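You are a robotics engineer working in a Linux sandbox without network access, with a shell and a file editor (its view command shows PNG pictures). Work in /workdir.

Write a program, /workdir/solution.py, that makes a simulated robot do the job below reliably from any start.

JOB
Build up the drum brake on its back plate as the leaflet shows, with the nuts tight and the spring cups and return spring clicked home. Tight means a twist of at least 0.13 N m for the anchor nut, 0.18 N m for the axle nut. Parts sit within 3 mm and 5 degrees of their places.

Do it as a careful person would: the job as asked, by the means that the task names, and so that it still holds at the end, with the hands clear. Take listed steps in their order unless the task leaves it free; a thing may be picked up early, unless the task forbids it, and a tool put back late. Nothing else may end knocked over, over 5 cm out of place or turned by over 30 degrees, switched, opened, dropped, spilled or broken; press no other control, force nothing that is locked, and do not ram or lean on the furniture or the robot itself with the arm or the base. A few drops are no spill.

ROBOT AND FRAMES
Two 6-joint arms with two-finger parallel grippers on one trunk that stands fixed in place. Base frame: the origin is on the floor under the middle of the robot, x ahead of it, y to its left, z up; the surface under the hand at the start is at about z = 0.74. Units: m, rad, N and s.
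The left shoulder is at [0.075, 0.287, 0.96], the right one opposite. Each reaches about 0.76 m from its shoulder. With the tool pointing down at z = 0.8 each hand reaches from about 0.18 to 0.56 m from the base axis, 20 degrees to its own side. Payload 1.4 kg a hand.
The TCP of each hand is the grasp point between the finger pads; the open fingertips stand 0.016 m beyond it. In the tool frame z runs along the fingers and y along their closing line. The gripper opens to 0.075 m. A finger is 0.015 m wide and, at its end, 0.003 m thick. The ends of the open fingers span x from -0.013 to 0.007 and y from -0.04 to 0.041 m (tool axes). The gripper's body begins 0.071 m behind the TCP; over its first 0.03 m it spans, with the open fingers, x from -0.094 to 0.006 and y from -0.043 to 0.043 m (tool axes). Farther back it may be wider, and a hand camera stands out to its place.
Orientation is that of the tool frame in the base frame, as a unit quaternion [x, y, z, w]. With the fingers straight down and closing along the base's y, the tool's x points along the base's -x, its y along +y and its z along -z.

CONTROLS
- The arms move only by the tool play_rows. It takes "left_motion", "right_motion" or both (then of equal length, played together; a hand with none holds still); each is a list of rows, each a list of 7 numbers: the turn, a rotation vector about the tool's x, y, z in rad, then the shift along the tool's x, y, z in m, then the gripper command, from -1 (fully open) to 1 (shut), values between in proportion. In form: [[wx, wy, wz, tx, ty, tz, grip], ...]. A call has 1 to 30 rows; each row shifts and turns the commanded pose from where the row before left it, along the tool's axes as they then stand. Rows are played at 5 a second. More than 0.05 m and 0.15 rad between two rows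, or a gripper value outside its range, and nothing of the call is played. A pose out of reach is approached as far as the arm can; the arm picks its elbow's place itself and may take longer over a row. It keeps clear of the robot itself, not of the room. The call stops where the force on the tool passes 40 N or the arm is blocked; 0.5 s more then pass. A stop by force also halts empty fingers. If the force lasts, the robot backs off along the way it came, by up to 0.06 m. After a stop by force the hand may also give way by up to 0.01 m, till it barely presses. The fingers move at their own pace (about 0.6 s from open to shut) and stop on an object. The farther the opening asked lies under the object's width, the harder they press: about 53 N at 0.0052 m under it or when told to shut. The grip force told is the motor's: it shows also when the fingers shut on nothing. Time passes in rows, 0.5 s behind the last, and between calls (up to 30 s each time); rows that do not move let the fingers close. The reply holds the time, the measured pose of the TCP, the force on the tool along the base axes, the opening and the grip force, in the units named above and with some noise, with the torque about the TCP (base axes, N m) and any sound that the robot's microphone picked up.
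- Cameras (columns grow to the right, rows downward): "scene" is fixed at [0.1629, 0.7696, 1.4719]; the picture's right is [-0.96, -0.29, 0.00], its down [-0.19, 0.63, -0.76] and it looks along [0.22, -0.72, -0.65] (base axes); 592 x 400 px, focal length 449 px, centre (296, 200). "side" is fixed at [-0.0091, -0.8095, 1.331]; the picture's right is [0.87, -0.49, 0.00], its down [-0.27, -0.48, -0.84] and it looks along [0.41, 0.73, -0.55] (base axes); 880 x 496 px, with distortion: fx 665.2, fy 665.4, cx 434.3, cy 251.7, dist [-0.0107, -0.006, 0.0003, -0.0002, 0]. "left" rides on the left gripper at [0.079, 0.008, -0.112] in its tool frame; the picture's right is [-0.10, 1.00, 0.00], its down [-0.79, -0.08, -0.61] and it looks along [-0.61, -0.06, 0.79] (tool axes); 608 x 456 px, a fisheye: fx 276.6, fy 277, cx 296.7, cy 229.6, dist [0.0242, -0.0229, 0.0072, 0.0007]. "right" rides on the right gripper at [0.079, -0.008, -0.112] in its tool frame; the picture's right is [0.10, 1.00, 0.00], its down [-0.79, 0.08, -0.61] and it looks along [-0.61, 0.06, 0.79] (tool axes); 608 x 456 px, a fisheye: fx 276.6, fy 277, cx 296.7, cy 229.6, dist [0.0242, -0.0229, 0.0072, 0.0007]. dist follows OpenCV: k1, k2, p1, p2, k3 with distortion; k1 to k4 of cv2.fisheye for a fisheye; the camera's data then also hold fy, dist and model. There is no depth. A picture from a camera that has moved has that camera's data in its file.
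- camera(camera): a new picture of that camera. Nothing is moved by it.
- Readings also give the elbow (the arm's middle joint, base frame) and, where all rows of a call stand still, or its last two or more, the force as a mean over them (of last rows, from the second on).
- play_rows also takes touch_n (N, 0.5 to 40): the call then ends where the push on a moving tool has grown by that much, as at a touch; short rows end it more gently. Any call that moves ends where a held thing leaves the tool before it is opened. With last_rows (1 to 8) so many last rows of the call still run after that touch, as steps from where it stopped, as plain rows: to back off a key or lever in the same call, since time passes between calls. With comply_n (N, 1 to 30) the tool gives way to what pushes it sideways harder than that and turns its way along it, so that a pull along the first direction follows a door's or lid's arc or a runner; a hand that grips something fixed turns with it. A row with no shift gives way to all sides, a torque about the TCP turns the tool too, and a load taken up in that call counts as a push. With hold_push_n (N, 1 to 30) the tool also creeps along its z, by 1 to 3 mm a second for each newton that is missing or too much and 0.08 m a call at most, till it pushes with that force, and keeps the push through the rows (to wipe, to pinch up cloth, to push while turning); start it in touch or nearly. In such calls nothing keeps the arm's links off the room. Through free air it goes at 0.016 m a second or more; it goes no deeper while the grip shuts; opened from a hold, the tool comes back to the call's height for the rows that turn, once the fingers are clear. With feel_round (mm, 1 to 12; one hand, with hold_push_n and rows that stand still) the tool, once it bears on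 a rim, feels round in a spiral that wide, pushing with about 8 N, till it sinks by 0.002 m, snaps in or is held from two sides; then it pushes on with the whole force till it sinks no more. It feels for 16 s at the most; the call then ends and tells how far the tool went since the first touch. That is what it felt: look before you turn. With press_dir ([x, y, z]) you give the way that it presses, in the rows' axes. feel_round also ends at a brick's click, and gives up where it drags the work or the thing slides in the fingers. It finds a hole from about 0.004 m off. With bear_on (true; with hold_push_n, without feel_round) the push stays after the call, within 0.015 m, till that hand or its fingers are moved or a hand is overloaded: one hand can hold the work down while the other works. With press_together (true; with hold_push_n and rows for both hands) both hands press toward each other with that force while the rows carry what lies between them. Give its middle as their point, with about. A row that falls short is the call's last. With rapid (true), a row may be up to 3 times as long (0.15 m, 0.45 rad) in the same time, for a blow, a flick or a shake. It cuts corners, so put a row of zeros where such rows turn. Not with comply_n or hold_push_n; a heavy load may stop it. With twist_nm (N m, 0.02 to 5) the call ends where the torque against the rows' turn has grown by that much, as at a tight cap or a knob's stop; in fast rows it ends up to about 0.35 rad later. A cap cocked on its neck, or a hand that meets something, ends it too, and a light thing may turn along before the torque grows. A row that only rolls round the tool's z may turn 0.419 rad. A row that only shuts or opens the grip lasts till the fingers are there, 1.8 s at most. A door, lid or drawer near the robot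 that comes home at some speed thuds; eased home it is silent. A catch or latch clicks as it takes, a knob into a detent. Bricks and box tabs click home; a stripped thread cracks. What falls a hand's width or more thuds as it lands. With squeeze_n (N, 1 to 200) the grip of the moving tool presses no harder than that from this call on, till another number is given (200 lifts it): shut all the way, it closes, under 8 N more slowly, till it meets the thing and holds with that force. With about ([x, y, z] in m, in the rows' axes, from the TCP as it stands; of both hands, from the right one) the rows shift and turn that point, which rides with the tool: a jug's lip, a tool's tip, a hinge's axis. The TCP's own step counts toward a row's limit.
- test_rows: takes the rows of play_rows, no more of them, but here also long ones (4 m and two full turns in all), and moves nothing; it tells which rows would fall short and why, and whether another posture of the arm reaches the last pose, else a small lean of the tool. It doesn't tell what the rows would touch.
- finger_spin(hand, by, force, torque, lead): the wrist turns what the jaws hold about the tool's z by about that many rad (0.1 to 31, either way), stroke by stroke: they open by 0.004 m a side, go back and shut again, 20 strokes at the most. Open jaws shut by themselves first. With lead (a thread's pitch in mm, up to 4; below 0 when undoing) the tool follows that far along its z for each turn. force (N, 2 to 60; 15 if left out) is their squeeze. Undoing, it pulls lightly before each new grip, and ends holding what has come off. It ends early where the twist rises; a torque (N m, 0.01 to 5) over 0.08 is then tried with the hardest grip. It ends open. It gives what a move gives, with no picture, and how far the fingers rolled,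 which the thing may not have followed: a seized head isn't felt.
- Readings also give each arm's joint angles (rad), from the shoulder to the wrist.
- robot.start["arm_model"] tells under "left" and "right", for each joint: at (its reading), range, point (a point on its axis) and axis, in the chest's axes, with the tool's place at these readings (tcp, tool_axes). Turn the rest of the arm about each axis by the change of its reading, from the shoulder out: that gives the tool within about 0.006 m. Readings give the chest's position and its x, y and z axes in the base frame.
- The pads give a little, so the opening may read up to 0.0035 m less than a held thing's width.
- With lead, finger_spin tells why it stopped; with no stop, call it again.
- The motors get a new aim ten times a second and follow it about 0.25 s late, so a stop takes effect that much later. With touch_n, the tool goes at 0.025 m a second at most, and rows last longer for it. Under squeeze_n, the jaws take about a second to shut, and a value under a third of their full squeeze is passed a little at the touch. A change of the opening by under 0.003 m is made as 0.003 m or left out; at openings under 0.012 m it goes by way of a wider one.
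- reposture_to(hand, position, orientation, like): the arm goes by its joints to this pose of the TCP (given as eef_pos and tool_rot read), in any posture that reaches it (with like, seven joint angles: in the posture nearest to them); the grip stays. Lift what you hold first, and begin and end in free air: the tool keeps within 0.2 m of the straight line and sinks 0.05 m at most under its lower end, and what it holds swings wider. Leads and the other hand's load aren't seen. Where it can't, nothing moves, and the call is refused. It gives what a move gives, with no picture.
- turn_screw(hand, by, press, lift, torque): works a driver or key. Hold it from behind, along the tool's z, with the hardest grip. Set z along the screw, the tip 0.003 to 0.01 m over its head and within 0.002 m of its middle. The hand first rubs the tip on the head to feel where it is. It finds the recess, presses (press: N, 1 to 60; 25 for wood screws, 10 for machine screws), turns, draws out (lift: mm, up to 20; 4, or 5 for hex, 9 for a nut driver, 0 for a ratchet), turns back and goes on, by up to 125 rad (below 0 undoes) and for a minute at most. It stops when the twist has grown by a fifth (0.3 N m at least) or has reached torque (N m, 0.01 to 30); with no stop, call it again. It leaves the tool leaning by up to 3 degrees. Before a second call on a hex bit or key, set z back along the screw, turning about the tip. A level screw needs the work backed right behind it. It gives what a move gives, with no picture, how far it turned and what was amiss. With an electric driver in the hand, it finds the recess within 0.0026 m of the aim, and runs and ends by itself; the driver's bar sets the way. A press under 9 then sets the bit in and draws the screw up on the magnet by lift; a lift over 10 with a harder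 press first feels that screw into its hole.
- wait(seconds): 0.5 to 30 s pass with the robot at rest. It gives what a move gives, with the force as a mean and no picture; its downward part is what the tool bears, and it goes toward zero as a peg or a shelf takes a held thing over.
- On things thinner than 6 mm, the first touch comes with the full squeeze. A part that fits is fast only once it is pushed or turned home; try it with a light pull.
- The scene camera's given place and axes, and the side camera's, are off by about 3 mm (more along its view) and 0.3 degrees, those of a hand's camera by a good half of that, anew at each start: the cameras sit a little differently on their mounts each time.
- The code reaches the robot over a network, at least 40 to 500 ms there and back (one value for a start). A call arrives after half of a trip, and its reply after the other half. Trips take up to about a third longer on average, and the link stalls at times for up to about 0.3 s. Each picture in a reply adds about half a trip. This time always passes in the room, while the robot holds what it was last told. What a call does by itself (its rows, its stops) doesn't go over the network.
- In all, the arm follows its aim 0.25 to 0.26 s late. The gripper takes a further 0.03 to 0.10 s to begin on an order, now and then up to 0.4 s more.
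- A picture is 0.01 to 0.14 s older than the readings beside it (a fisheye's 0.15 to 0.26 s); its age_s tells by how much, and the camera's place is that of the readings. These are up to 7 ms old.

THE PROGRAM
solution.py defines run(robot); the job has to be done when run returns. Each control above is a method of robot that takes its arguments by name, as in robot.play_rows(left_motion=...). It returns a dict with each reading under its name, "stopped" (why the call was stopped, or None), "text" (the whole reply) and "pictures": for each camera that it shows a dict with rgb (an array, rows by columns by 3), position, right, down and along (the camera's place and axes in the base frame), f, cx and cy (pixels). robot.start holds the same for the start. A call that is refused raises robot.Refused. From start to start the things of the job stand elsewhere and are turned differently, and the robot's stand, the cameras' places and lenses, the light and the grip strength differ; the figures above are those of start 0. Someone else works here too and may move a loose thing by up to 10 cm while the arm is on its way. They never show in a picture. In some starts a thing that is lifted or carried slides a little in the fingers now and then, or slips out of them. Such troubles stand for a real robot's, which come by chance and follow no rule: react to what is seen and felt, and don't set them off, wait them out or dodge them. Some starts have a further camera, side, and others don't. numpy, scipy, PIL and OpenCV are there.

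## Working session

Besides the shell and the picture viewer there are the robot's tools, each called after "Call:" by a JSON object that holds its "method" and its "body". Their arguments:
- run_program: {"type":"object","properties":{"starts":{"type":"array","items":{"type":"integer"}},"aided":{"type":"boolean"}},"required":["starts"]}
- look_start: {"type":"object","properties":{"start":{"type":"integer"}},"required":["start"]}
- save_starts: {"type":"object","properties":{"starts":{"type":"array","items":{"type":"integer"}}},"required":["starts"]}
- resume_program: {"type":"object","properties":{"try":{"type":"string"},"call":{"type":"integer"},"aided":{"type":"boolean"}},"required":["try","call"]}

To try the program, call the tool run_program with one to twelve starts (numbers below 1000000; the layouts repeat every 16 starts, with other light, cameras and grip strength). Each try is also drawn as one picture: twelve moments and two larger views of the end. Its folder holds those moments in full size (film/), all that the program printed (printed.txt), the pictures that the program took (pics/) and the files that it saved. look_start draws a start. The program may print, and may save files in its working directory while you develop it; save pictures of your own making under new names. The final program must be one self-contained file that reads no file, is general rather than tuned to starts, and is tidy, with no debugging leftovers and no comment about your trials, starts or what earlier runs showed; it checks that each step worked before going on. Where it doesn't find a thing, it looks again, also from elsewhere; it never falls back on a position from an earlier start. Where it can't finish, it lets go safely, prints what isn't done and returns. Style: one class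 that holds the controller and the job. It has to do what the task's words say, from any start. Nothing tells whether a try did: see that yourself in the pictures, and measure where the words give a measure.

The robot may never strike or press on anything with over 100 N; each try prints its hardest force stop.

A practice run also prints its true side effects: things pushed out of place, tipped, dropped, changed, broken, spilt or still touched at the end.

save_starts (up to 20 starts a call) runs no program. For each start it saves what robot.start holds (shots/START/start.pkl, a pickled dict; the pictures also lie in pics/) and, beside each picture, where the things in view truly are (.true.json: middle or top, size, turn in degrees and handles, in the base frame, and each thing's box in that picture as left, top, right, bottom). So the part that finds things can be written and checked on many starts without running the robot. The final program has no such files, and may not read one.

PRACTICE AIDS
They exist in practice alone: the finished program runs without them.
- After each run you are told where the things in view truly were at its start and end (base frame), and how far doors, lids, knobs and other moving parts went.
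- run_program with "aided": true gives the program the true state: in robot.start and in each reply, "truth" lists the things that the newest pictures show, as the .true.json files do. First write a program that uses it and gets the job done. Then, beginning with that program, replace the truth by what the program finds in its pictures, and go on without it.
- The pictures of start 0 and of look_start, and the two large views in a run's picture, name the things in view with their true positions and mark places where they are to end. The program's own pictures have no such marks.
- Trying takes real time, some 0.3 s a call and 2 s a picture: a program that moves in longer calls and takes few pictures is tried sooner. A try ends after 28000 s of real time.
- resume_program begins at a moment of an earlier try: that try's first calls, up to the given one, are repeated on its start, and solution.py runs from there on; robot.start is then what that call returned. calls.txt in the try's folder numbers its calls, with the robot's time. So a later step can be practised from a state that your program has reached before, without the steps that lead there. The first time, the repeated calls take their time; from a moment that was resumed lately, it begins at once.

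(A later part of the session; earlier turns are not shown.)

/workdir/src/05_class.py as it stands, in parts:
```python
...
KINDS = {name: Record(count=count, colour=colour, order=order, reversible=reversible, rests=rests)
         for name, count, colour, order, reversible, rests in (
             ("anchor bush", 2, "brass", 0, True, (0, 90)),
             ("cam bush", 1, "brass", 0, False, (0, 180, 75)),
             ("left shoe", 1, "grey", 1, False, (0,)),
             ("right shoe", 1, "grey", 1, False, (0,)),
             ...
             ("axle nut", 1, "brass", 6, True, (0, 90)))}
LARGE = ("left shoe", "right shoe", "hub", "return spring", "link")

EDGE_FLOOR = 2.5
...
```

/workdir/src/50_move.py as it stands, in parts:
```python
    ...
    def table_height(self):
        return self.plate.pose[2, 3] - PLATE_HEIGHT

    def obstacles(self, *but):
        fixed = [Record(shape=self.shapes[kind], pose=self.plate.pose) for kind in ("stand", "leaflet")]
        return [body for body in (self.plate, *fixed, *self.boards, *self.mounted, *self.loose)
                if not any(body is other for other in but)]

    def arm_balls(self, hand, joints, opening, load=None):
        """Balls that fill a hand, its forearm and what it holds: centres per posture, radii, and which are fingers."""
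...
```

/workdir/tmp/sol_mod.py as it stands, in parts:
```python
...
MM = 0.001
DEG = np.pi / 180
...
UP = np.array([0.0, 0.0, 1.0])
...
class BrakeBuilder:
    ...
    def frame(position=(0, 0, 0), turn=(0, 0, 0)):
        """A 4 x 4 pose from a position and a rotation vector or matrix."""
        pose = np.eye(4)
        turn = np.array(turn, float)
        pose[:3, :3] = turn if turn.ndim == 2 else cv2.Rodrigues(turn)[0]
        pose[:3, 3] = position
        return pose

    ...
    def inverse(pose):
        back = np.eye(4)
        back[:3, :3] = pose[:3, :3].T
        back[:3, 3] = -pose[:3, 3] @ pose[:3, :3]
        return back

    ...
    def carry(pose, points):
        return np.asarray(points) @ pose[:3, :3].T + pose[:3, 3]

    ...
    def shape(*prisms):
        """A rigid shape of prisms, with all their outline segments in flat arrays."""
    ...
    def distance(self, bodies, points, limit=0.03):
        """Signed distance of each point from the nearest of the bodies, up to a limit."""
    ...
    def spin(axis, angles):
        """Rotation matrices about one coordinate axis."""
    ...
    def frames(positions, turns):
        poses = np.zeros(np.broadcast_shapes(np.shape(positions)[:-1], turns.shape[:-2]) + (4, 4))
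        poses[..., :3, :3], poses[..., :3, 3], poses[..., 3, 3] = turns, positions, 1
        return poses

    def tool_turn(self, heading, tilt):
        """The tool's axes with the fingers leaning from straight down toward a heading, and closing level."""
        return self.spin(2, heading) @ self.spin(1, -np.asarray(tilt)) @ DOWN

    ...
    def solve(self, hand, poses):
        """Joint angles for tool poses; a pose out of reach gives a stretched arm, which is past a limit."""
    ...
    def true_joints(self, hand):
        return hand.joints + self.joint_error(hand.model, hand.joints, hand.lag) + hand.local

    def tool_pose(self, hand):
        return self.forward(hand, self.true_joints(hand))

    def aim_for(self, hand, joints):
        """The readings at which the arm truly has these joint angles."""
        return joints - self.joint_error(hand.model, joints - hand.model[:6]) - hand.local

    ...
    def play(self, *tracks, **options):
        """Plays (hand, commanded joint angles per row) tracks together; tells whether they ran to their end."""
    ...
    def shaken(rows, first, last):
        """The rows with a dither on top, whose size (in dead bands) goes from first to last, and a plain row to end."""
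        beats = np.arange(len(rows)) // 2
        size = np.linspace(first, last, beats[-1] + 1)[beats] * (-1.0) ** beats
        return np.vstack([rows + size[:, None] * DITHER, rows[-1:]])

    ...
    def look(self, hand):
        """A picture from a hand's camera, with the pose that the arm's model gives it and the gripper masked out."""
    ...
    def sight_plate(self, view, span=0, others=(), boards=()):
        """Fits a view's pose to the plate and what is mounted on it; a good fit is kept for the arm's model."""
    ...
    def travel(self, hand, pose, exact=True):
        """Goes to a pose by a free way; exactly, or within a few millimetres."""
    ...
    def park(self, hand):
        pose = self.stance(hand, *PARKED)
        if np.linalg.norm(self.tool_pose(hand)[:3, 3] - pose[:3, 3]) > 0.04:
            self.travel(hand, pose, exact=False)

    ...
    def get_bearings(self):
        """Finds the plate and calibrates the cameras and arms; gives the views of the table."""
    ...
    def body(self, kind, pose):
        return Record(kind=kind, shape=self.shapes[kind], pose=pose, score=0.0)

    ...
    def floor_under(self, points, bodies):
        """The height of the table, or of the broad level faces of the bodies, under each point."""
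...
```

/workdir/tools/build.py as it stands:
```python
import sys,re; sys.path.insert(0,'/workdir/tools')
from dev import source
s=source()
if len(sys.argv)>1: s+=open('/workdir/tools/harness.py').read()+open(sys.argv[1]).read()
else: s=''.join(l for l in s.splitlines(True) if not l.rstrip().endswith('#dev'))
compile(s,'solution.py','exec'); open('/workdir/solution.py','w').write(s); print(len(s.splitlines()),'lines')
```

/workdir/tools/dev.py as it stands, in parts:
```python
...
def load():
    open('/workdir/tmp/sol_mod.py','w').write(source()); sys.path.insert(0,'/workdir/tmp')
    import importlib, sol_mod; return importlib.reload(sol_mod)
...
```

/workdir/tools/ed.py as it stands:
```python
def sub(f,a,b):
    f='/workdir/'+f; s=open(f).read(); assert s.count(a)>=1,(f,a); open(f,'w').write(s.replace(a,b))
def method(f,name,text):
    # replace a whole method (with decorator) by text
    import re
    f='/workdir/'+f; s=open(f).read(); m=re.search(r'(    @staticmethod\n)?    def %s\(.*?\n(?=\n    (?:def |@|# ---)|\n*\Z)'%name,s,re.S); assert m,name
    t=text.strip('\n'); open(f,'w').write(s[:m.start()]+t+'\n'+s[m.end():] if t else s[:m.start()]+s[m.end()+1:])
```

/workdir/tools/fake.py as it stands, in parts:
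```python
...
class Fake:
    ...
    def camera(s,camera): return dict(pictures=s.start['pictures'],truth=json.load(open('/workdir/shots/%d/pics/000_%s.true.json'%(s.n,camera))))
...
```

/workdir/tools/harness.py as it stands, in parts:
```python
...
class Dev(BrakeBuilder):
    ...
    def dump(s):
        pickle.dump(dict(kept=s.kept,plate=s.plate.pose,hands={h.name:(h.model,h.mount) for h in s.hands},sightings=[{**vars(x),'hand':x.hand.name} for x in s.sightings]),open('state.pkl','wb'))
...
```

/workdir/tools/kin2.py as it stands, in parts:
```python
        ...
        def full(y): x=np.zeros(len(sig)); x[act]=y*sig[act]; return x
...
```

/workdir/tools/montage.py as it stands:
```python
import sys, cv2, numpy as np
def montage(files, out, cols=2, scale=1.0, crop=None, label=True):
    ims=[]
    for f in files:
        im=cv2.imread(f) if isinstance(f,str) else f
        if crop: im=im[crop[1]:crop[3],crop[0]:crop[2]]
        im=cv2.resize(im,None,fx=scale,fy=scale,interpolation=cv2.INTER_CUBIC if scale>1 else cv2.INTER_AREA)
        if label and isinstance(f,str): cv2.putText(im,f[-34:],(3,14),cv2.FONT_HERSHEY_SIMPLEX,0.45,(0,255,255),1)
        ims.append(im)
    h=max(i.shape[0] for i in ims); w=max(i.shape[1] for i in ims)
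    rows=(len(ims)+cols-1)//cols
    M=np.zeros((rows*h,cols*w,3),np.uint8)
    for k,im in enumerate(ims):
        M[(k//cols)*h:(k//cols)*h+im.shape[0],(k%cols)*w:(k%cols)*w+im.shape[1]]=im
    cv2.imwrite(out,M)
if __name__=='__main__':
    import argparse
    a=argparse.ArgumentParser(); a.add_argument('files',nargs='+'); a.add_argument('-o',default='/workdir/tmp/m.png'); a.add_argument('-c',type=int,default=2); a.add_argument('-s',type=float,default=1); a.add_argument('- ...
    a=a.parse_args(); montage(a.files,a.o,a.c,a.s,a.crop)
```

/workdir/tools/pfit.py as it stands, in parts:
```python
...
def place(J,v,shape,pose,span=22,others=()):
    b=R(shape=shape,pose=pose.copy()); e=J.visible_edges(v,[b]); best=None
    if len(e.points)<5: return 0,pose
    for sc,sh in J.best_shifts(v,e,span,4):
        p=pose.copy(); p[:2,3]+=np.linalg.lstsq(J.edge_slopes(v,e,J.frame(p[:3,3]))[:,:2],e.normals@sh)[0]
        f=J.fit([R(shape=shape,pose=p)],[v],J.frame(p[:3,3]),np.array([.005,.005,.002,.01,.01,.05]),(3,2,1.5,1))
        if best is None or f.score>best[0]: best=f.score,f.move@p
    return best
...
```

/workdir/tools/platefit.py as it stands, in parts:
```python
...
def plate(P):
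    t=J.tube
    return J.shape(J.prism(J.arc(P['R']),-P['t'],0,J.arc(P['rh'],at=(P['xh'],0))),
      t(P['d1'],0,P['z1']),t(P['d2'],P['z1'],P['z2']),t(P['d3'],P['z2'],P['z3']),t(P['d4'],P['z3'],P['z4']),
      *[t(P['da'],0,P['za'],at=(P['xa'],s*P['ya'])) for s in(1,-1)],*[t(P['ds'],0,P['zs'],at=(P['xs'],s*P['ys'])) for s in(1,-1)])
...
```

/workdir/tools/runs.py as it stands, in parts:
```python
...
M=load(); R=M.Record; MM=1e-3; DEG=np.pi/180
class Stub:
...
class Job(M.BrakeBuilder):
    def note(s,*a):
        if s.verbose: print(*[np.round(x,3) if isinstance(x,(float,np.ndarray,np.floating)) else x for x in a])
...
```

```bash
cd /workdir; export OMP_NUM_THREADS=1 OPENBLAS_NUM_THREADS=1
python - <<'E'
import sys; sys.path.insert(0,'tools')
from ed import *
sub('src/05_class.py','''LARGE = ("left shoe", "right shoe", "hub", "return spring", "link")
''','''LARGE = ("left shoe", "right shoe", "hub", "return spring", "link", "camshaft")

# Where each kind can be pinched, in mm: the point, a direction, the width, and whether the fingers close along
# that direction or anywhere across it.
X, Y, Z = np.eye(3)
ALONG, ACROSS = True, False
FLATS = [(np.cos(angle), np.sin(angle), 0) for angle in np.arange(0, 180, 60) * DEG]
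WALL = [np.array([np.cos(angle), np.sin(angle), 0]) for angle in np.array([84, 90, 96]) * DEG]
PINCHES = {
    "anchor bush": [((0, 0, 10.5), Z, 17, ACROSS), ((0, 0, 9.5), Z, 19, ALONG)],
    "cam bush": [((0, 0, 19.5), Z, 28, ACROSS), ((0, 0, 7), Z, 18.8, ACROSS), ((0, 0, 10.5), Z, 21, ALONG)],
    "left shoe": [(110.75 * way + 27 * Z, way, 7.5, ALONG) for way in WALL],
    "right shoe": [(-110.75 * way + 27 * Z, way, 7.5, ALONG) for way in WALL],
    "camshaft": [((0, 0, 46), X, 18.6, ALONG), ((0, 0, 44), Y, 42, ALONG), ((0, 0, 15), Z, 13, ACROSS)],
    "roller": [((0, 0, 9), Z, 20.7, ACROSS), ((0, 0, 7), Z, 14, ALONG)],
    "link": [((0, 0, 3.5), X, 24, ALONG)],
    "anchor nut": [((0, 0, 6), way, 16.8, ALONG) for way in FLATS] + [((0, 0, 4.9), Y, 19.4, ALONG), ((0, 0, 4.9), Z, 9.8, ALONG)],
    "steady spring": [((0, 0, 8), Z, 15.6, ACROSS)],
    "cup": [((0, 0, 5), Z, 18.8, ACROSS), ((0, 0, 4.6), Z, 9.2, ALONG)],
    "return spring": [((0, y, 0), Y, 12.8, ACROSS) for y in (0, 14, -14)],
    "hub": [((0, 0, 41), Z, 46.6, ACROSS)],
    "washer": [((0, 0, 3), Z, 36, ACROSS)],
    "axle nut": [((0, 0, 7.5), way, 24, ALONG) for way in FLATS] + [((0, 0, 6.5), Y, 27.7, ALONG), ((0, 0, 6.5), Z, 13, ALONG)]}
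PAD = np.array([0, 0, 10.5 * MM])
TILTS = np.arange(-40, 56, 5) * DEG
''')
method('src/50_move.py','gaps','''
    def gaps(self, hand, joints, opening, bodies, load=None, limit=0.03, alone=False):
        """Per posture and ball, the room left to the table, the bodies, the trunk and the other arm."""
        centres, radii, fingers = self.arm_balls(hand, joints, opening, load)
        room = np.empty(centres.shape[:-1])
        for group, largest in ((radii <= 0.02, 0.02), (radii > 0.02, 0.055)):
            room[..., group] = self.distance(bodies, centres[..., group, :], limit + largest)
        room = np.minimum(room, centres[..., 2] - self.table_height())
        room = np.minimum(room, np.hypot(np.maximum(centres[..., 0] - 0.07, 0), np.maximum(np.abs(centres[..., 1]) - 0.12, 0)))
        other = self.other(hand)
        theirs, their_radii, _ = self.arm_balls(other, self.true_joints(other), other.opening)
        large = their_radii > 0.006
        if not alone and np.linalg.norm(centres[..., -6:, None, :] - theirs[-6:], axis=-1).min() < 0.45:
            for centre, radius in zip(theirs[large], their_radii[large]):
                room = np.minimum(room, np.linalg.norm(centres - centre, axis=-1) - radius - 0.02)
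        return np.minimum(room - radii, limit), fingers
''')
open('src/70_plan.py','w').write('''
    # ------------------------------------------------------------------ planning grips

    def strain(self, hand, poses, opening, bodies, load=None):
        """How near each tool pose comes to the joints' limits and to other things; infinite where it can't be taken."""
        joints = self.solve(hand, poses)
        slack = (self.slack(joints) - 0.04) / 0.25
        strain, reached = np.full(len(poses), np.inf), slack > 0
        if reached.any():
            room, fingers = self.gaps(hand, joints[reached], opening, bodies, load, 0.014, alone=True)
            shares = np.array([slack[reached], room[:, fingers].min(1) / 0.005, (room[:, ~fingers].min(1) - 0.003) / 0.01])
            lean = np.arctan2(poses[reached, 2, 0], poses[reached, 2, 2]) % (2 * np.pi) - np.pi
            total = (np.maximum(1 - shares, 0) ** 2).sum(0) + 0.5 * (lean - 10 * DEG) ** 2 + 0.04 * joints[reached, 5] ** 2
            strain[reached] = np.where(shares.min(0) > 0, total, np.inf)
        return strain

    def pinch_poses(self, part, point, direction, along):
        """The tool poses that pinch a part at a point, closing nearly level, at every tilt."""
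        point, direction = self.carry(part.pose, np.multiply(point, MM)), part.pose[:3, :3] @ direction
        point[2] = max(point[2], self.floor_under(point[None], [self.plate, *self.boards])[0] + 7 * MM)
        if along:
            closings = [direction] if abs(direction[2]) < 0.3 else []
        elif abs(direction[2]) > 0.99:
            closings = self.spin(2, np.arange(0, np.pi, 15 * DEG))[:, :, 0]
        else:
            closings = [np.cross(direction, UP) / np.linalg.norm(direction[:2])]
        turns = [np.zeros((0, 3, 3))]
        for closing in (*closings, *np.negative(closings)):
            down = (closing * closing[2] - UP) / np.linalg.norm(closing[:2])
            turns.append(np.c_[np.cross(closing, down), closing, down] @ self.spin(1, -TILTS))
        turns = np.concatenate(turns)
        return self.frames(point - turns @ PAD, turns)

    def picks(self, part):
        """The ways in which either hand can take a part, the easiest first."""
        picks, others = [], self.obstacles(part)
        for point, direction, width, along in PINCHES[part.kind]:
            poses = self.pinch_poses(part, point, direction, along)
            for hand in self.hands if len(poses) else ():
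                joints = self.solve(hand, poses)
                clear = self.gaps(hand, joints, (width + 3) * MM, [part], limit=0.002, alone=True)[0].min(1) > -0.2 * MM
                clear &= self.slack(self.solve(hand, self.frame(UP * 0.03) @ poses)) > 0.02
                spares = np.array([18, 12, 7]) * MM
                strains = np.array([self.strain(hand, poses[clear], width * MM + spare, others) for spare in spares])
                strains += np.array([[0], [0.25], [0.8]])
                for pose, column in zip(poses[clear], strains.T):
                    if np.isfinite(column.min()):
                        picks.append(Record(hand=hand, pose=pose, grip=self.inverse(pose) @ part.pose, width=width * MM,
                                            opening=width * MM + spares[column.argmin()], strain=column.min()))
        return sorted(picks, key=lambda pick: pick.strain)

    def likenesses(self, kind):
        """The moves of a part onto itself."""
        traits = KINDS[kind]
        order = 24 if traits.order in (0, 6) else traits.order
        moves = self.frames(np.zeros(3), self.spin(2, np.arange(order) * 2 * np.pi / order))
        flip = self.frame(2 * self.shapes[kind].centre[2] * UP, (np.pi, 0, 0))
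        return np.concatenate([moves, moves @ flip]) if traits.reversible else moves

    def best_mount(self, hand, grip, width, place, bodies):
        """The easiest way to bring a held part to its place: strain, the part's pose, and the height at which to let go."""
        seats = place.pose @ self.likenesses(place.kind)
        poses = seats @ self.inverse(grip)
        usable = self.slack(self.solve(hand, self.frame(UP * (place.depth + 0.012)) @ poses)) > 0.02
        best = np.inf, None, 0.0
        for drop in np.arange(0, place.drop + 1e-6, 2 * MM) if usable.any() else ():
            if drop * 60 < best[0]:
                strains = self.strain(hand, self.frame(UP * drop) @ poses[usable], width + 4 * MM, bodies) + drop * 60
                best = min(best, (strains.min(), seats[usable][strains.argmin()], drop), key=lambda entry: entry[0])
        return best

    def direct_pick(self, part, picks, place):
        """The pick from which a part goes straight to its place with the least strain, if there is one."""
        best, least, tried, bodies = None, np.inf, {}, self.obstacles(part)
        for pick in picks:
            if pick.strain < least:
                alike = pick.grip[:3, 2] if KINDS[part.kind].order in (0, 6) else pick.grip[:3, :3].ravel()
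                key = (pick.hand.name, pick.width, *np.round(alike, 2))
                if key not in tried:
                    tried[key] = self.best_mount(pick.hand, pick.grip, pick.width, place, bodies)[0]
                if pick.strain + tried[key] < least:
                    best, least = pick, pick.strain + tried[key]
        self.least = least  #dev
        return best
''')
E
cat > tmp/t21.py <<'E'
# reach/collision feasibility of every mount per layout
import sys,time; sys.path.insert(0,'/workdir/tools')
from runs import *
J=Job(Stub())
def places(J):
    out=[]
    def P(kind,x,y,z,depth,drop,yaw=0): out.append(R(kind=kind,pose=J.plate.pose@J.frame(np.array([x,y,z])*MM,(0,0,yaw*DEG)),depth=depth*MM,drop=drop*MM))
    for s in (1,-1): P('anchor bush',-80,24*s,0,36,10)
    P('cam bush',82,0,-17,17,10); P('left shoe',0,0,0,25,0); P('right shoe',0,0,0,25,0); P('camshaft',82,0,-20.4,24.4,10,90)
    for s in (1,-1): P('roller',81.9,22.3*s,19,12.5,8)
    P('link',-80,0,19,17,10)
    for s in (1,-1): P('anchor nut',-80,24*s,24,12,2)
    for s in (1,-1): P('steady spring',0,88*s,19,21,10)
    for s in (1,-1): P('cup',0,88*s,30,10,0)
    P('return spring',45.5,0,14.65,9.5,0); P('hub',0,0,26,70,4); P('washer',0,0,78,18,8); P('axle nut',0,0,82.2,13.8,2)
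    return out
for s in (2,4,7,13):
    st=pickle.load(open('runs/009_start%d/state.pkl'%s,'rb')); J.plate.pose=st['plate']; J.mounted=[]; print(s,J.plate.pose[:3,3])
    for p in places(J):
        part=J.body(p.kind,p.pose); res=[]
        for h in J.hands:
            best=(np.inf,)
            for pt,d,w,al in M.PINCHES[p.kind]:
                seen=set()
                for T in J.pinch_poses(part,pt,d,al):
                    g=J.inverse(T)@part.pose; key=tuple(np.round(g[:3,2] if M.KINDS[p.kind].order in(0,6) else g[:3,:3].ravel(),2))
                    if key in seen: continue
                    seen.add(key); st_,seat,drop=J.best_mount(h,g,w*MM,p,J.obstacles())
                    if st_<best[0]:
                        T2=seat@J.inverse(g); best=(st_,w,drop/MM,np.arccos(-T2[2,2])/DEG,np.arctan2(-T2[0,1],T2[1,1])/DEG)
            res.append(np.round(best,1))
        print('  ',p.kind.ljust(14),*res); J.mounted.append(part)
E
time python tmp/t21.py
```

```text
2 [ 0.458 -0.029  0.789]
   anchor bush    [  0.  17.   0.   5. -75.] [ 0. 17.  0.  5. 45.]
   anchor bush    [  0.  17.   0.   5. -45.] [ 0. 17.  0.  5. 75.]
   cam bush       [  0.7  28.    8.   30.  -15. ] [ 0.6 28.   8.  20.  30. ]
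   left shoe      [ 0.   7.5  0.  10.  -7.3] [ 0.1  7.5  0.  25.   4.7]
   right shoe     [ 0.1  7.5  0.  35.  -7.3] [ 0.   7.5  0.  10.   4.7]
   camshaft       [  0.2  42.    0.   45.  -91.3] [ 0.1 42.   0.  30.  88.7]
   roller         [  0.3  20.7   2.   40.  -90. ] [ 0.3 20.7  2.  35.  90. ]
   roller         [  0.5  20.7   4.   35.  -75. ] [ 0.3 20.7  2.  30.  90. ]
   link           [  0.   24.    0.   10.  -91.3] [ 0.  24.   0.  10.  88.7]
   anchor nut     [  0.4  16.8   2.    0.  -61.3] [ 0.4 16.8  2.   nan 43.7]
   anchor nut     [   0.4   16.8    2.     0.  -106.3] [ 0.4 16.8  2.   0.  58.7]
   steady spring  [  0.2  15.6   2.    5.  -45. ] [ 0.3 15.6  4.  20.  60. ]
   steady spring  [  0.3  15.6   4.   30.  -60. ] [ 0.2 15.6  2.   0.  45. ]
   cup            [  0.1  18.8   0.   10.  -45. ] [ 0.1 18.8  0.  20.  60. ]
   cup            [  0.1  18.8   0.   30.  -60. ] [ 0.1 18.8  0.  10.  45. ]
   return spring  [  0.1  12.8   0.   35.  -91.3] [ 0.4 12.8  0.  35.  88.7]
   hub            [  0.   46.6   0.   20.  -45. ] [ 0.  46.6  0.  15.  30. ]
   washer         [  0.5  36.    8.   20.  -45. ] [ 0.5 36.   8.  10.  30. ]
   axle nut       [  0.3  24.    2.   20.  -46.3] [ 0.2 24.   2.  10.  28.7]
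4 [ 0.599 -0.073  0.793]
   anchor bush    [  0.1  17.    0.   25.  -30. ] [ 0. 17.  0. 15. 30.]
   anchor bush    [  0.2  17.    2.   35.  -45. ] [ 0. 17.  0. 15. 30.]
   cam bush       [inf] [ 1.9 28.  10.  55.  60. ]
   left shoe      [ 0.1  7.5  0.  35.  -5.8] [ 0.1  7.5  0.  40.   6.2]
   right shoe     [inf] [ 0.   7.5  0.  20.  -5.8]
   camshaft       [inf] [inf]
   roller         [inf] [inf]
   roller         [inf] [ 1.  20.7  8.  55.  60. ]
   link           [  0.2  24.    0.   40.  -89.8] [ 0.1 24.   0.  15.  90.2]
   anchor nut     [  0.8  16.8   2.   25.  -29.8] [ 0.6 16.8  2.  15.  30.2]
   anchor nut     [  0.9  16.8   2.   35.  -44.8] [  0.5  16.8   2.    0.  120.2]
   steady spring  [ 0.4 15.6  4.  40.  -0. ] [ 0.4 15.6  4.  40.  15. ]
   steady spring  [inf] [ 0.3 15.6  4.  25.  -0. ]
   cup            [ 0.2 18.8  0.  40.  -0. ] [ 0.3 18.8  0.  40.  15. ]
   cup            [inf] [ 0.1 18.8  0.  25.  -0. ]
   return spring  [inf] [inf]
   hub            [  0.2  46.6   0.   50.  -30. ] [ 0.1 46.6  0.  35.  30. ]
   washer         [  0.8  36.    8.   50.  -30. ] [ 0.6 36.   8.  35.  30. ]
   axle nut       [  0.7  24.    2.   50.  -29.8] [ 0.5 24.   2.  35.  30.2]
7 [ 0.502 -0.085  0.792]
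   anchor bush    [  0.  17.   0.  10. -75.] [ 0. 17.  0.  5. 45.]
   anchor bush    [  0.1  17.    0.   20.  -45. ] [ 0. 17.  0.  5. 75.]
   cam bush       [  0.8  28.   10.   45.  -60. ] [ 0.6 28.   8.  25.  15. ]
   left shoe      [ 0.   7.5  0.  15.  -1. ] [ 0.   7.5  0.  20.   5. ]
   right shoe     [ 0.4  7.5  0.  55.  -7. ] [ 0.   7.5  0.  10.   5. ]
   camshaft       [inf] [ 0.3 42.   0.  50.  89. ]
   roller         [  0.5  20.7   0.   50.  -75. ] [ 0.5 20.7  6.  35.  75. ]
   roller         [inf] [ 0.5 20.7  2.  55.  90. ]
   link           [  0.  24.   0.  20. -91.] [ 0. 24.  0. 10. 89.]
   anchor nut     [   0.5   16.8    2.     0.  -151. ] [ 0.4 16.8  2.   0.  29. ]
   anchor nut     [  0.7  16.8   2.   20.  -46. ] [ 0.4 16.8  2.   0.  59. ]
   steady spring  [  0.3  15.6   4.   20.  -60. ] [ 0.3 15.6  2.  20.  15. ]
   steady spring  [  0.5  15.6   4.   45.  -30. ] [ 0.2 15.6  2.   0.  -0. ]
   cup            [  0.1  18.8   0.   20.  -45. ] [ 0.1 18.8  0.  20.  75. ]
   cup            [  0.3  18.8   0.   45.  -30. ] [ 0.1 18.8  0.  10.  -0. ]
   return spring  [  0.4  12.8   0.   50.  -91. ] [ 0.4 12.8  0.  40.  89. ]
   hub            [  0.1  46.6   0.   35.  -45. ] [ 0.  46.6  0.  15.  30. ]
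   washer         [  0.6  36.    8.   35.  -45. ] [ 0.5 36.   8.  15.  30. ]
   axle nut       [  0.5  24.    2.   35.  -46. ] [ 0.3 24.   2.  15.  29. ]
13 [ 0.566 -0.038  0.791]
   anchor bush    [  0.  17.   0.  15. -30.] [ 0. 17.  0. 15. 30.]
   anchor bush    [  0.1  17.    0.   25.  -45. ] [ 0. 17.  0.  5. 75.]
   cam bush       [inf] [ 0.9 28.  10.  50.  60. ]
   left shoe      [ 0.   7.5  0.  20.   4.9] [ 0.1  7.5  0.  40.   4.9]
   right shoe     [ 0.3  7.5  0.  55.  -7.1] [ 0.   7.5  0.  15.  -1.1]
   camshaft       [inf] [inf]
   roller         [  0.8  20.7   8.   55.  -60. ] [inf]
   roller         [inf] [ 0.8 20.7  8.  50.  60. ]
   link           [  0.1  24.    0.   25.  -91.1] [ 0.  24.   0.  10.  88.9]
   anchor nut     [  0.6  16.8   2.   15.  -31.1] [  0.6  16.8   2.    0.  133.9]
   anchor nut     [  0.8  16.8   2.   25.  -46.1] [  0.5  16.8   2.    0.  -46.1]
   steady spring  [ 0.3 15.6  4.  25.  -0. ] [ 0.4 15.6  4.  35.  30. ]
   steady spring  [  0.5  15.6   4.   45.  -30. ] [ 0.3 15.6  2.  20.  -0. ]
   cup            [  0.1  18.8   0.   25.  -45. ] [ 0.2 18.8  0.  35.  45. ]
   cup            [  0.3  18.8   0.   50.  -15. ] [ 0.1 18.8  0.  20.  -0. ]
   return spring  [inf] [inf]
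   hub            [  0.1  46.6   0.   40.  -30. ] [ 0.1 46.6  0.  30.  30. ]
   washer         [  0.7  36.    8.   40.  -30. ] [ 0.6 36.   8.  30.  30. ]
   axle nut       [  0.6  24.    2.   40.  -31.1] [ 0.5 24.   2.  30.  28.9]/workdir/tmp/t21.py:30: RuntimeWarning: invalid value encountered in arccos
  T2=seat@J.inverse(g); best=(st_,w,drop/MM,np.arccos(-T2[2,2])/DEG,np.arctan2(-T2[0,1],T2[1,1])/DEG)

real	0m38.459s
user	0m38.290s
sys	0m0.083s
```

```bash
cd /workdir; cat tmp/handview.py | head -40; ls runs/007_start0/pics runs/008_start0/pics runs/006_start0/pics | head -150 | tr '\n' ' '
```

```text
import sys; sys.path.insert(0,'tools')
from geo import *
from montage import montage
import glob
L=pickle.load(open('runs/007_start4/log.pkl','rb'))
fs=sorted(glob.glob('runs/007_start4/pics/*_right.png'))[1:]
ims=[]
def view(i,plane,off):
    c=loadcam(fs[i]); p,R=L[i][2]
    res=0.0004
    a=np.arange(-0.13,0.13,res); z=np.arange(-0.22,0.05,res)
    A,Z=np.meshgrid(a,z)
    P=np.stack([A,np.full_like(A,off),Z],-1) if plane=='x' else np.stack([np.full_like(A,off),A,Z],-1)
    uv=project(c,P@R.T+p).astype(np.float32)
    im=cv2.remap(c['rgb'],uv[...,0],uv[...,1],cv2.INTER_CUBIC)[:,:,::-1]
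    im=(255*(im/255.)**0.6).astype(np.uint8).copy()
    for v in np.arange(-0.12,0.13,0.02):
        x=int((v+0.13)/res); cv2.line(im,(x,0),(x,im.shape[0]),(0,255,255) if abs(v)<1e-6 else (0,140,140),1); cv2.putText(im,'%d'%round(v*1e3),(x+2,12),0,0.4,(0,0,255),1)
    for v in np.arange(-0.2,0.05,0.02):
        y=int((v+0.22)/res); cv2.line(im,(0,y),(im.shape[1],y),(0,255,255) if abs(v)<1e-6 else (0,140,140),1); cv2.putText(im,'%d'%round(v*1e3),(2,y-2),0,0.4,(0,0,255),1)
    print(i,(c['position']-p)@R, L[i][3]['left_grip_width'])
    return im
montage([view(1,'x',0),view(4,'y',-0.01),view(5,'y',-0.01)],'tmp/m.png',3)
runs/006_start0/pics: 000_left.json 000_left.png 000_right.json 000_right.png 000_scene.json 000_scene.png 000_side.json 000_side.png 006_right.json 006_right.png 007_left.json 007_left.png 009_right.json 009_right.png 010_left.json 010_left.png 013_right.json 013_right.png 014_left.json 014_left.png 016_right.json 016_right.png 018_left.json 018_left.png 020_right.json 020_right.png 021_left.json 021_left.png 024_right.json 024_right.png 025_left.json 025_left.png 027_right.json 027_right.png 028_left.json 028_left.png 031_right.json 031_right.png 032_left.json 032_left.png 039_left.json 039_left.png 041_left.json 041_left.png 044_left.json 044_left.png 046_left.json 046_left.png 048_left.json 048_left.png 051_left.json 051_left.png 054_left.json 054_left.png 056_left.json 056_left.png 058_left.json 058_left.png 061_left.json 061_left.png 063_left.json 063_left.png 065_left.json 065_left.png 068_left.json 068_left.png 070_left.json 070_left.png 072_left.json 072_left.png 075_left.json 075_left.png 077_left.json 077_left.png 080_left.json 080_left.png 082_left.json 082_left.png 084_left.json 084_left.png 087_left.json 087_left.png 090_right.json 090_right.png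 093_right.json 093_right.png 095_right.json 095_right.png 098_right.json 098_right.png 100_right.json 100_right.png 102_right.json 102_right.png 105_right.json 105_right.png 107_right.json 107_right.png 109_right.json 109_right.png 112_right.json 112_right.png 114_right.json 114_right.png 116_right.json 116_right.png 119_right.json 119_right.png 121_right.json 121_right.png 123_right.json 123_right.png 125_right.json 125_right.png 128_right.json 128_right.png 130_right.json 130_right.png 132_right.json 132_right.png 135_right.json 135_right.png 137_right.json 137_right.png  runs/007_start0/pics: 000_left.json 000_left.png 000_right.json 000_right.png 000_scene.json 000_scene.png 000_side.json 000_side.png  runs/008_start0/pics: 000_left.json 000_left.png 000_right.json 000_right.png 000_scene.json 000_scene.png 000_side.json 000_side.png 
```

```bash
cd /workdir; export OMP_NUM_THREADS=1 OPENBLAS_NUM_THREADS=1; python tmp/handview.py
```

```text
1 [-0.01593033 -0.33915403 -0.07685828] 0.0
4 [-0.36637936 -0.02939725 -0.08018321] 0.0747
5 [-0.36620758 -0.02714346 -0.08030622] 0.0
```

View /workdir/tmp/m.png

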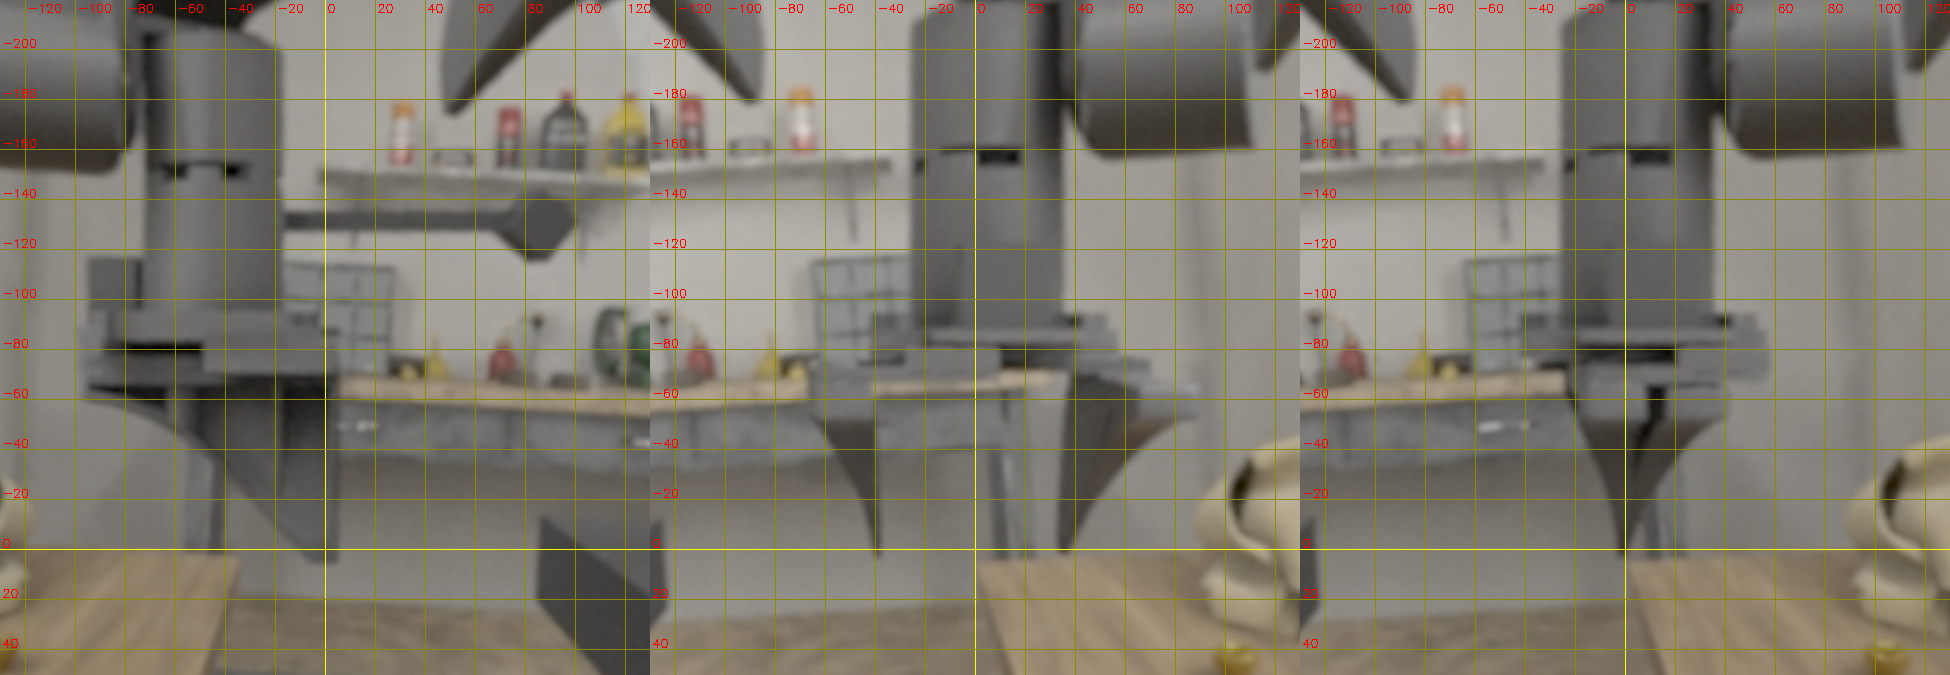

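```bash
cd /workdir; export OMP_NUM_THREADS=1 OPENBLAS_NUM_THREADS=1
cat > exp/probe.py <<'E'
def experiment(s):
    s.get_bearings(); s.dump(); out=[]
    first=s.plate.pose[0,3]<.43; hand=s.hands[0] if first else s.hands[1]; hand.opening=.02
    top=s.carry(s.plate.pose,[0,0,.096]); h=np.arctan2(*(top-hand.shoulder)[1::-1])
    P=[(45,d,0) for d in (20,35,48,60,72,85,100,120,135,150,165)]+[(25,d,0) for d in (30,45,60,90,125)] if first else [(45,50,y) for y in (20,32,42,52)]+[(45,28,y) for y in (18,30,42)]+[(45,80,y) for y in (18,30,42)]+[(45,143,y) for y in (-30,-18,0,18,30)]+[(45,110,y) for y in (-12,8)]
    for tilt,d,y in P:
        Rm=s.tool_turn(h,tilt*DEG); base=top+s.spin(2,h)@[d*MM,y*MM,0]
        zs=np.arange(40,-81,-1)*MM; poses=s.frames(base+zs[:,None]*UP,Rm)
        room=s.gaps(hand,s.solve(hand,poses),.02,[s.plate],alone=True)[0].min(1); k=np.argmax(room<0) if (room<0).any() else len(zs)-1
        up=s.frame(UP*.02)@poses[k]; low=poses[min(k+22,len(zs)-1)]
        s.travel(hand,up); v=s.look(hand); a=s.sight_plate(v,6); v.fields=None; T0=s.tool_pose(hand)
        q0,q1=(s.aim_for(hand,s.solve(hand,p)) for p in (up,low))
        s.play((hand,s.shaken(np.vstack([np.linspace(q0,q1,20),np.tile(q1,(8,1))]),1.1,.8)))
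        v=s.look(hand); b=s.sight_plate(v,6); v.fields=None; T1=s.tool_pose(hand); B=s.inverse(s.plate.pose)
        out.append(dict(p=(tilt,d,y),low=B@low,T0=B@T0,T1=B@T1,S0=a and a.camera@s.inverse(hand.mount),S1=b and b.camera@s.inverse(hand.mount),f=s.reply[hand.name+'_contact_force']))
        s.note('probe',tilt,d,y,(T1-low)[:3,3]/MM); pickle.dump(out,open('probe.pkl','wb'))
        s.play((hand,s.shaken(np.linspace(hand.command,q0,8),1,1)))
    s.park(hand)
E
python tools/build.py exp/probe.py && python tools/fake.py 0 2>&1 | tail -5; tail -3 tmp/fake/log.txt
```

```text
1393 lines
                                                                                                        ^^^^^^^^^^^^^^^^^^^^^^^^^^^^^^^^^^
AssertionError: [array([ 0.4835, -0.0995,  0.8501]), array([[-0.6593,  0.6861,  0.3074],
       [ 0.6218,  0.7275, -0.29  ],
       [-0.4226,  0.    , -0.9063]]), np.float64(0.01999999875)]

       [-0.4226,  0.    , -0.9063]]), np.float64(0.01999999875)]

125 304 5 end 304 5.15
```

```bash
cd /workdir; export OMP_NUM_THREADS=1 OPENBLAS_NUM_THREADS=1
sed -i 's/^        s.travel(hand,up); v=/        if min(s.slack(s.solve(hand,up)),s.slack(s.solve(hand,low)))<.1: continue\n        s.travel(hand,up); v=/' exp/probe.py
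python tools/build.py exp/probe.py && python tools/fake.py 0 2>&1 | tail -5; python tools/fake.py 1 2>&1 | tail -5; tail -1 tmp/fake/log.txt
```

```text
1394 lines
136 339 5 end 339 5.17
```

Call:
{"method": "run_program", "body": {"starts": [0,1], "aided": true}}

```text
start 0: the program ran to its end; ended at 346 s after 127 calls; force stops 0; side effects: none; picture: runs/010_start0/film.png
truly, at the start (base frame, m): anchor bush middle [0.504, 0.201, 0.762], turned -19.0 degrees; left trailer brakeshoe middle [0.464, 0.313, 0.769], turned -90.0 degrees; cam roller middle [0.361, 0.126, 0.751], turned 5.0 degrees; blue steady spring middle [0.43, 0.175, 0.759], turned -90.0 degrees; anchor bush middle [0.513, -0.274, 0.762], turned 94.0 degrees; right trailer brakeshoe middle [0.465, -0.363, 0.769], turned -90.0 degrees; cam roller middle [0.548, -0.254, 0.759], turned 8.0 degrees; blue steady spring middle [0.43, -0.225, 0.759], turned -90.0 degrees; flanged cam bush middle [0.441, 0.405, 0.75], turned -48.0 degrees; brake camshaft middle [0.465, 0.27, 0.777], turned -90.0 degrees; anchor link middle [0.322, 0.193, 0.762], turned -90.0 degrees; alloy hub middle [0.274, -0.383, 0.778], turned -166.0 degrees; black axle washer middle [0.295, -0.24, 0.762], turned -90.0 degrees; spring cup middle [0.295, 0.355, 0.756], turned 170.0 degrees; anchor nut middle [0.231, -0.068, 0.745], turned -168.0 degrees; spring cup middle [0.52, -0.161, 0.744], turned 62.0 degrees
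truly, at the end (base frame, m): anchor bush middle [0.504, 0.201, 0.762], turned -19.0 degrees; left trailer brakeshoe middle [0.464, 0.313, 0.769], turned -90.0 degrees; cam roller middle [0.361, 0.126, 0.751], turned 5.0 degrees; blue steady spring middle [0.43, 0.175, 0.759], turned -90.0 degrees; anchor bush middle [0.513, -0.274, 0.762], turned 94.0 degrees; right trailer brakeshoe middle [0.465, -0.363, 0.769], turned -90.0 degrees; cam roller middle [0.548, -0.254, 0.759], turned 8.0 degrees; blue steady spring middle [0.43, -0.225, 0.759], turned -90.0 degrees; flanged cam bush middle [0.441, 0.405, 0.75], turned -48.0 degrees; brake camshaft middle [0.465, 0.27, 0.777], turned -90.0 degrees; anchor link middle [0.322, 0.193, 0.762], turned -90.0 degrees; alloy hub middle [0.274, -0.383, 0.778], turned -166.0 degrees; black axle washer middle [0.295, -0.24, 0.762], turned -90.0 degrees; spring cup middle [0.295, 0.355, 0.756], turned 170.0 degrees; anchor nut middle [0.231, -0.068, 0.745], turned -168.0 degrees; spring cup middle [0.52, -0.161, 0.744], turned 62.0 degrees

start 1: the program ran to its end; ended at 355 s after 136 calls; force stops 0; side effects: none; picture: runs/010_start1/film.png
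truly, at the start (base frame, m): anchor bush middle [0.274, 0.209, 0.75], turned -126.0 degrees; left trailer brakeshoe middle [0.582, 0.321, 0.763], turned -132.0 degrees; cam roller middle [0.513, 0.123, 0.747], turned 142.0 degrees; blue steady spring middle [0.48, 0.175, 0.759], turned -90.0 degrees; anchor bush middle [0.304, -0.116, 0.75], turned 6.0 degrees; right trailer brakeshoe middle [0.515, -0.363, 0.769], turned -90.0 degrees; cam roller middle [0.261, -0.298, 0.747], turned 74.0 degrees; blue steady spring middle [0.48, -0.225, 0.759], turned -90.0 degrees; flanged cam bush middle [0.371, 0.441, 0.75], turned 110.0 degrees; brake camshaft middle [0.435, 0.399, 0.765], turned -55.0 degrees; anchor link middle [0.372, 0.193, 0.762], turned -90.0 degrees; alloy hub middle [0.345, -0.365, 0.778], turned -90.0 degrees; black axle washer middle [0.345, -0.24, 0.762], turned -90.0 degrees; spring cup middle [0.438, 0.139, 0.756], turned -113.0 degrees; anchor nut middle [0.299, 0.087, 0.745], turned 20.0 degrees; spring cup middle [0.333, -0.199, 0.756], turned 175.0 degrees
truly, at the end (base frame, m): anchor bush middle [0.274, 0.209, 0.75], turned -126.0 degrees; left trailer brakeshoe middle [0.582, 0.321, 0.763], turned -132.0 degrees; cam roller middle [0.513, 0.123, 0.747], turned 142.0 degrees; blue steady spring middle [0.48, 0.175, 0.759], turned -90.0 degrees; anchor bush middle [0.304, -0.116, 0.75], turned 6.0 degrees; right trailer brakeshoe middle [0.515, -0.363, 0.769], turned -90.0 degrees; cam roller middle [0.261, -0.298, 0.747], turned 74.0 degrees; blue steady spring middle [0.48, -0.225, 0.759], turned -90.0 degrees; flanged cam bush middle [0.371, 0.441, 0.75], turned 110.0 degrees; brake camshaft middle [0.435, 0.399, 0.765], turned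 -55.0 degrees; anchor link middle [0.372, 0.193, 0.762], turned -90.0 degrees; alloy hub middle [0.345, -0.365, 0.778], turned -90.0 degrees; black axle washer middle [0.345, -0.24, 0.762], turned -90.0 degrees; spring cup middle [0.438, 0.139, 0.756], turned -113.0 degrees; anchor nut middle [0.299, 0.087, 0.745], turned 20.0 degrees; spring cup middle [0.333, -0.199, 0.756], turned 175.0 degrees
```

```bash
cd /workdir; export OMP_NUM_THREADS=1 OPENBLAS_NUM_THREADS=1; grep -h "mount\|calibrated 2" runs/010_start*/log.txt | cut -c1-170
cat > tmp/t22.py <<'E'
import sys; sys.path.insert(0,'/workdir/tools')
from runs import *
J=Job(Stub()); J.plate.pose=np.eye(4)
im=np.full((900,1500,3),255,np.uint8); S=4
def px(x,z,o): return int(o+(x/MM+100)*S*.8),int((z/MM+180)*S*.8+50)
a=np.arange(0,360,10)*DEG; cyl=np.vstack([np.c_[.008*np.cos(a),.008*np.sin(a),0*a+z] for z in np.arange(.096,.07,-.002)])
for r,h in (('010_start0',0),('010_start1',1)):
    for o in pickle.load(open('runs/%s/probe.pkl'%r,'rb')):
        T=o['S1'] if o['S1'] is not None else o['T1']; L=J.carry(J.inverse(T),cyl); d=(o['T1']-o['low'])[:3,3]/MM
        hand=J.hands[h]; c,rad,f=J.arm_balls(hand,J.solve(hand,J.frame((.4,0,.8),J.tool_turn(0,.3))),.02); c=J.carry(J.inverse(J.frame((.4,0,.8),J.tool_turn(0,.3))),c)
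        g=(np.linalg.norm(c[:,None]-L,axis=-1)-rad[:,None]); i,j=np.unravel_index(g.argmin(),g.shape)
        print(o['p'],'short',d.round(1),'sight-fk',None if o['S1'] is None else ((o['S1']-o['T1'])[:3,3]/MM).round(1),'top',(J.carry(J.inverse(T),[0,0,.096])/MM).round(1),'gap %.1f'%(g.min()/MM),(L[j]/MM).round(),np.round(o['f']))
E
python tmp/t22.py
```

```text
29 36 79 mount left [1.52 0.78 -1.38] 0.623
29 36 79 mount right [2.72 0.07 0.43] 0.658
29 36 80 calibrated 2 0.00374 [0.4083 -0.0301 0.792 -0.0392] [-0.05 -0.37 -0.10 -1.58 -1.84 2.57] [-0.88 0.13 -0.38 1.17 0.79 -0.07]
29 32 71 mount left [-0.76 -1.56 2.32] 0.549
29 32 71 mount right [0.04 -2.54 -0.72] 0.636
29 32 72 calibrated 2 0.00509 [0.4485 -0.0271 0.7913 -0.0003] [-1.02 0.11 -0.13 2.13 -2.56 1.10] [-0.30 -0.07 0.03 1.90 -0.06 -0.19]
49 103 149 calibrated 20 6.39 [0.4471 -0.0289 0.7929 -0.0048] [-0.99 -0.22 0.10 2.21 -2.72 0.97] [-0.58 -0.77 0.91 1.86 -0.22 -0.17]
(45, 20, 0) short [ 0.1 -0.6  9.1] sight-fk [-1.4 -0.3  0. ] top [-32.4   1.4 -58.4] gap 0.7 [-21.   9. -47.] [-4.  3.  5.]
(45, 35, 0) short [ 0.1  0.6 25.2] sight-fk [-1.3  0.7  0.1] top [-12.9  -0.4 -58.4] gap 1.6 [ -0.  -8. -46.] [-9.  7. 12.]
(45, 48, 0) short [ 9.5 -7.8 33.9] sight-fk [-1.9  0.6 -0.6] top [ 10.6  -0.4 -67.7] gap 5.9 [ 10.  -8. -67.] [-5.  3.  8.]
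(45, 60, 0) short [ 5.5 -4.3 23. ] sight-fk [-0.7  0.9 -0.9] top [ 10.1  -0.4 -80.2] gap -1.6 [  6.  -6. -76.] [0. 0. 3.]
(45, 72, 0) short [ 2.4 -0.7  6.9] sight-fk [-1.8  0.1 -0.3] top [   0.8   -0.6 -100.7] gap -3.4 [  2.  -4. -90.] [-0. -0. -0.]
(45, 85, 0) short [ 1.1 -0.4  8.4] sight-fk [-0.8  0.3 -0.1] top [   8.2   -0.7 -111.1] gap -1.7 [  14.    0. -117.] [-1.  0.  1.]
(45, 100, 0) short [ 0.7  0.  13.2] sight-fk [-0.9  0.6 -0.6] top [  25.2   -0.9 -114.6] gap -3.1 [  34.    0. -117.] [-0.  2.  3.]
(45, 120, 0) short [ 0.1  1.8 10.6] sight-fk [-0.5  0.  -0.7] top [  63.6   -0.7 -103.5] gap -0.6 [  72.    2. -106.] [ 2. -1.  1.]
(45, 135, 0) short [ 0.8  0.9 19.3] sight-fk [-1.5 -0.2 -1.4] top [  87.1   -0.9 -102.3] gap -5.6 [  92.    4. -107.] [ 0. -1.  6.]
(45, 150, 0) short [ 2.3 -2.2 20.2] sight-fk None top [ 100.8   -0.4 -115.5] gap -5.7 [  97.    5. -111.] [ 1. -2.  5.]
(45, 165, 0) short [ 0.4  0.7 22.1] sight-fk None top [ 107.3   -0.6 -125.5] gap -1.9 [ 102.    2. -120.] [-1.  0.  6.]
(25, 30, 0) short [ 1.5 -1.9 27.4] sight-fk [ 0.   1.1 -0.4] top [  4.2  -0.6 -61.6] gap 2.8 [  2.  -8. -58.] [-3.  3.  9.]
(25, 45, 0) short [ 2.3 -3.6 10.9] sight-fk [ 0.4  1.6 -0.6] top [ 12.2  -0.3 -83.9] gap -2.3 [  6.  -4. -81.] [-0.  1.  1.]
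(25, 60, 0) short [ 2.1 -2.1  8.5] sight-fk [-0.3  0.7 -0.3] top [ 24.1  -0.1 -92. ] gap 9.5 [ 17.  -2. -89.] [ 0. -1. -0.]
(25, 90, 0) short [ 1.  -1.8  7.7] sight-fk [-0.5  0.5  0.4] top [  50.4    0.4 -104.7] gap 6.4 [  58.   -0. -108.] [-2.  2. -1.]
(45, 50, 20) short [ 5.5  4.  16.5] sight-fk [-0.8 -0.4 -1.8] top [ 11.1 -19.9 -65.8] gap -4.2 [  6. -22. -60.] [-1. -0.  1.]
(45, 50, 32) short [ 7.3  2.3 18.4] sight-fk [ 0.1 -1.5 -2.3] top [ 11.1 -28.6 -66.5] gap -3.2 [  6. -25. -61.] [1. 1. 2.]
(45, 50, 42) short [ 5.5  5.7 22.2] sight-fk [ 0.6 -2.2 -1.9] top [  3.8 -41.5 -74.1] gap -3.7 [  3. -34. -74.] [-3. -1.  5.]
(45, 50, 52) short [1.9 2.5 8.4] sight-fk [ 1.  -2.3 -1.9] top [-10.9 -50.7 -84. ] gap -7.3 [ -8. -43. -82.] [ 0. -0.  0.]
(45, 28, 18) short [ 5.4  5.7 16.6] sight-fk [ 0.7 -2.4 -2.4] top [ 11.2 -17.1 -37.2] gap -2.6 [  6. -18. -31.] [-0.  0.  1.]
(45, 28, 30) short [ 8.6  8.8 20.7] sight-fk [ 0.3 -1.9 -2. ] top [ 10.8 -30.3 -43. ] gap 0.5 [  8. -23. -40.] [-0.  1.  2.]
(45, 28, 42) short [0.9 3.6 8.7] sight-fk [-0.  -1.2 -1.6] top [-23.  -43.2 -65. ] gap -1.8 [-19. -37. -69.] [-1.  0. -0.]
(45, 80, 18) short [ 3.4  2.8 10.6] sight-fk [ 0.5 -1.5 -1. ] top [   7.8  -16.8 -109.3] gap 5.4 [  10.  -10. -112.] [0. 0. 1.]
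(45, 80, 30) short [2.  0.6 9.2] sight-fk [ 0.7 -2.1 -0.8] top [   5.4  -27.6 -108.2] gap 3.0 [  7. -30. -96.] [ 1. -0.  1.]
(45, 80, 42) short [2.2 2.7 9. ] sight-fk [ 1.2 -2.2 -1.4] top [   5.8  -40.4 -110. ] gap 5.0 [  8. -38. -98.] [-1.  0. -0.]
(45, 143, -30) short [ 1.4  2.9 13.3] sight-fk [ 0.6 -0.9 -0.2] top [  54.3   29.6 -150. ] gap 15.5 [  71.   22. -133.] [-1. -0.  1.]
(45, 143, -18) short [0.6 0.7 9.2] sight-fk None top [  80.4   17.7 -122.6] gap -2.2 [  85.   10. -119.] [-0. -0.  0.]
(45, 143, 0) short [ 0.9  2.6 21.3] sight-fk None top [  95.6   -0.9 -109.5] gap -5.7 [  95.   -9. -109.] [2. 1. 4.]
(45, 143, 18) short [ 1.9  2.1 18.9] sight-fk None top [  94.4  -18.6 -111.3] gap -7.6 [  94.  -11. -111.] [0. 1. 2.]
(45, 143, 30) short [ 0.6  2.8 13.6] sight-fk None top [  87.2  -31.7 -117.5] gap -4.0 [  87.  -24. -117.] [ 1. -0. -0.]
(45, 110, -12) short [2.2 1.2 7.8] sight-fk [ 1.6 -2.7 -0.6] top [  29.7   13.3 -128. ] gap -2.6 [  37.    5. -121.] [ 0.  1. -0.]
(45, 110, 8) short [ 1.6  4.3 21.8] sight-fk [ 0.1  0.3 -1.4] top [  45.9   -9.7 -114.5] gap -3.2 [  50.   -4. -118.] [-2.  0.  6.]
```

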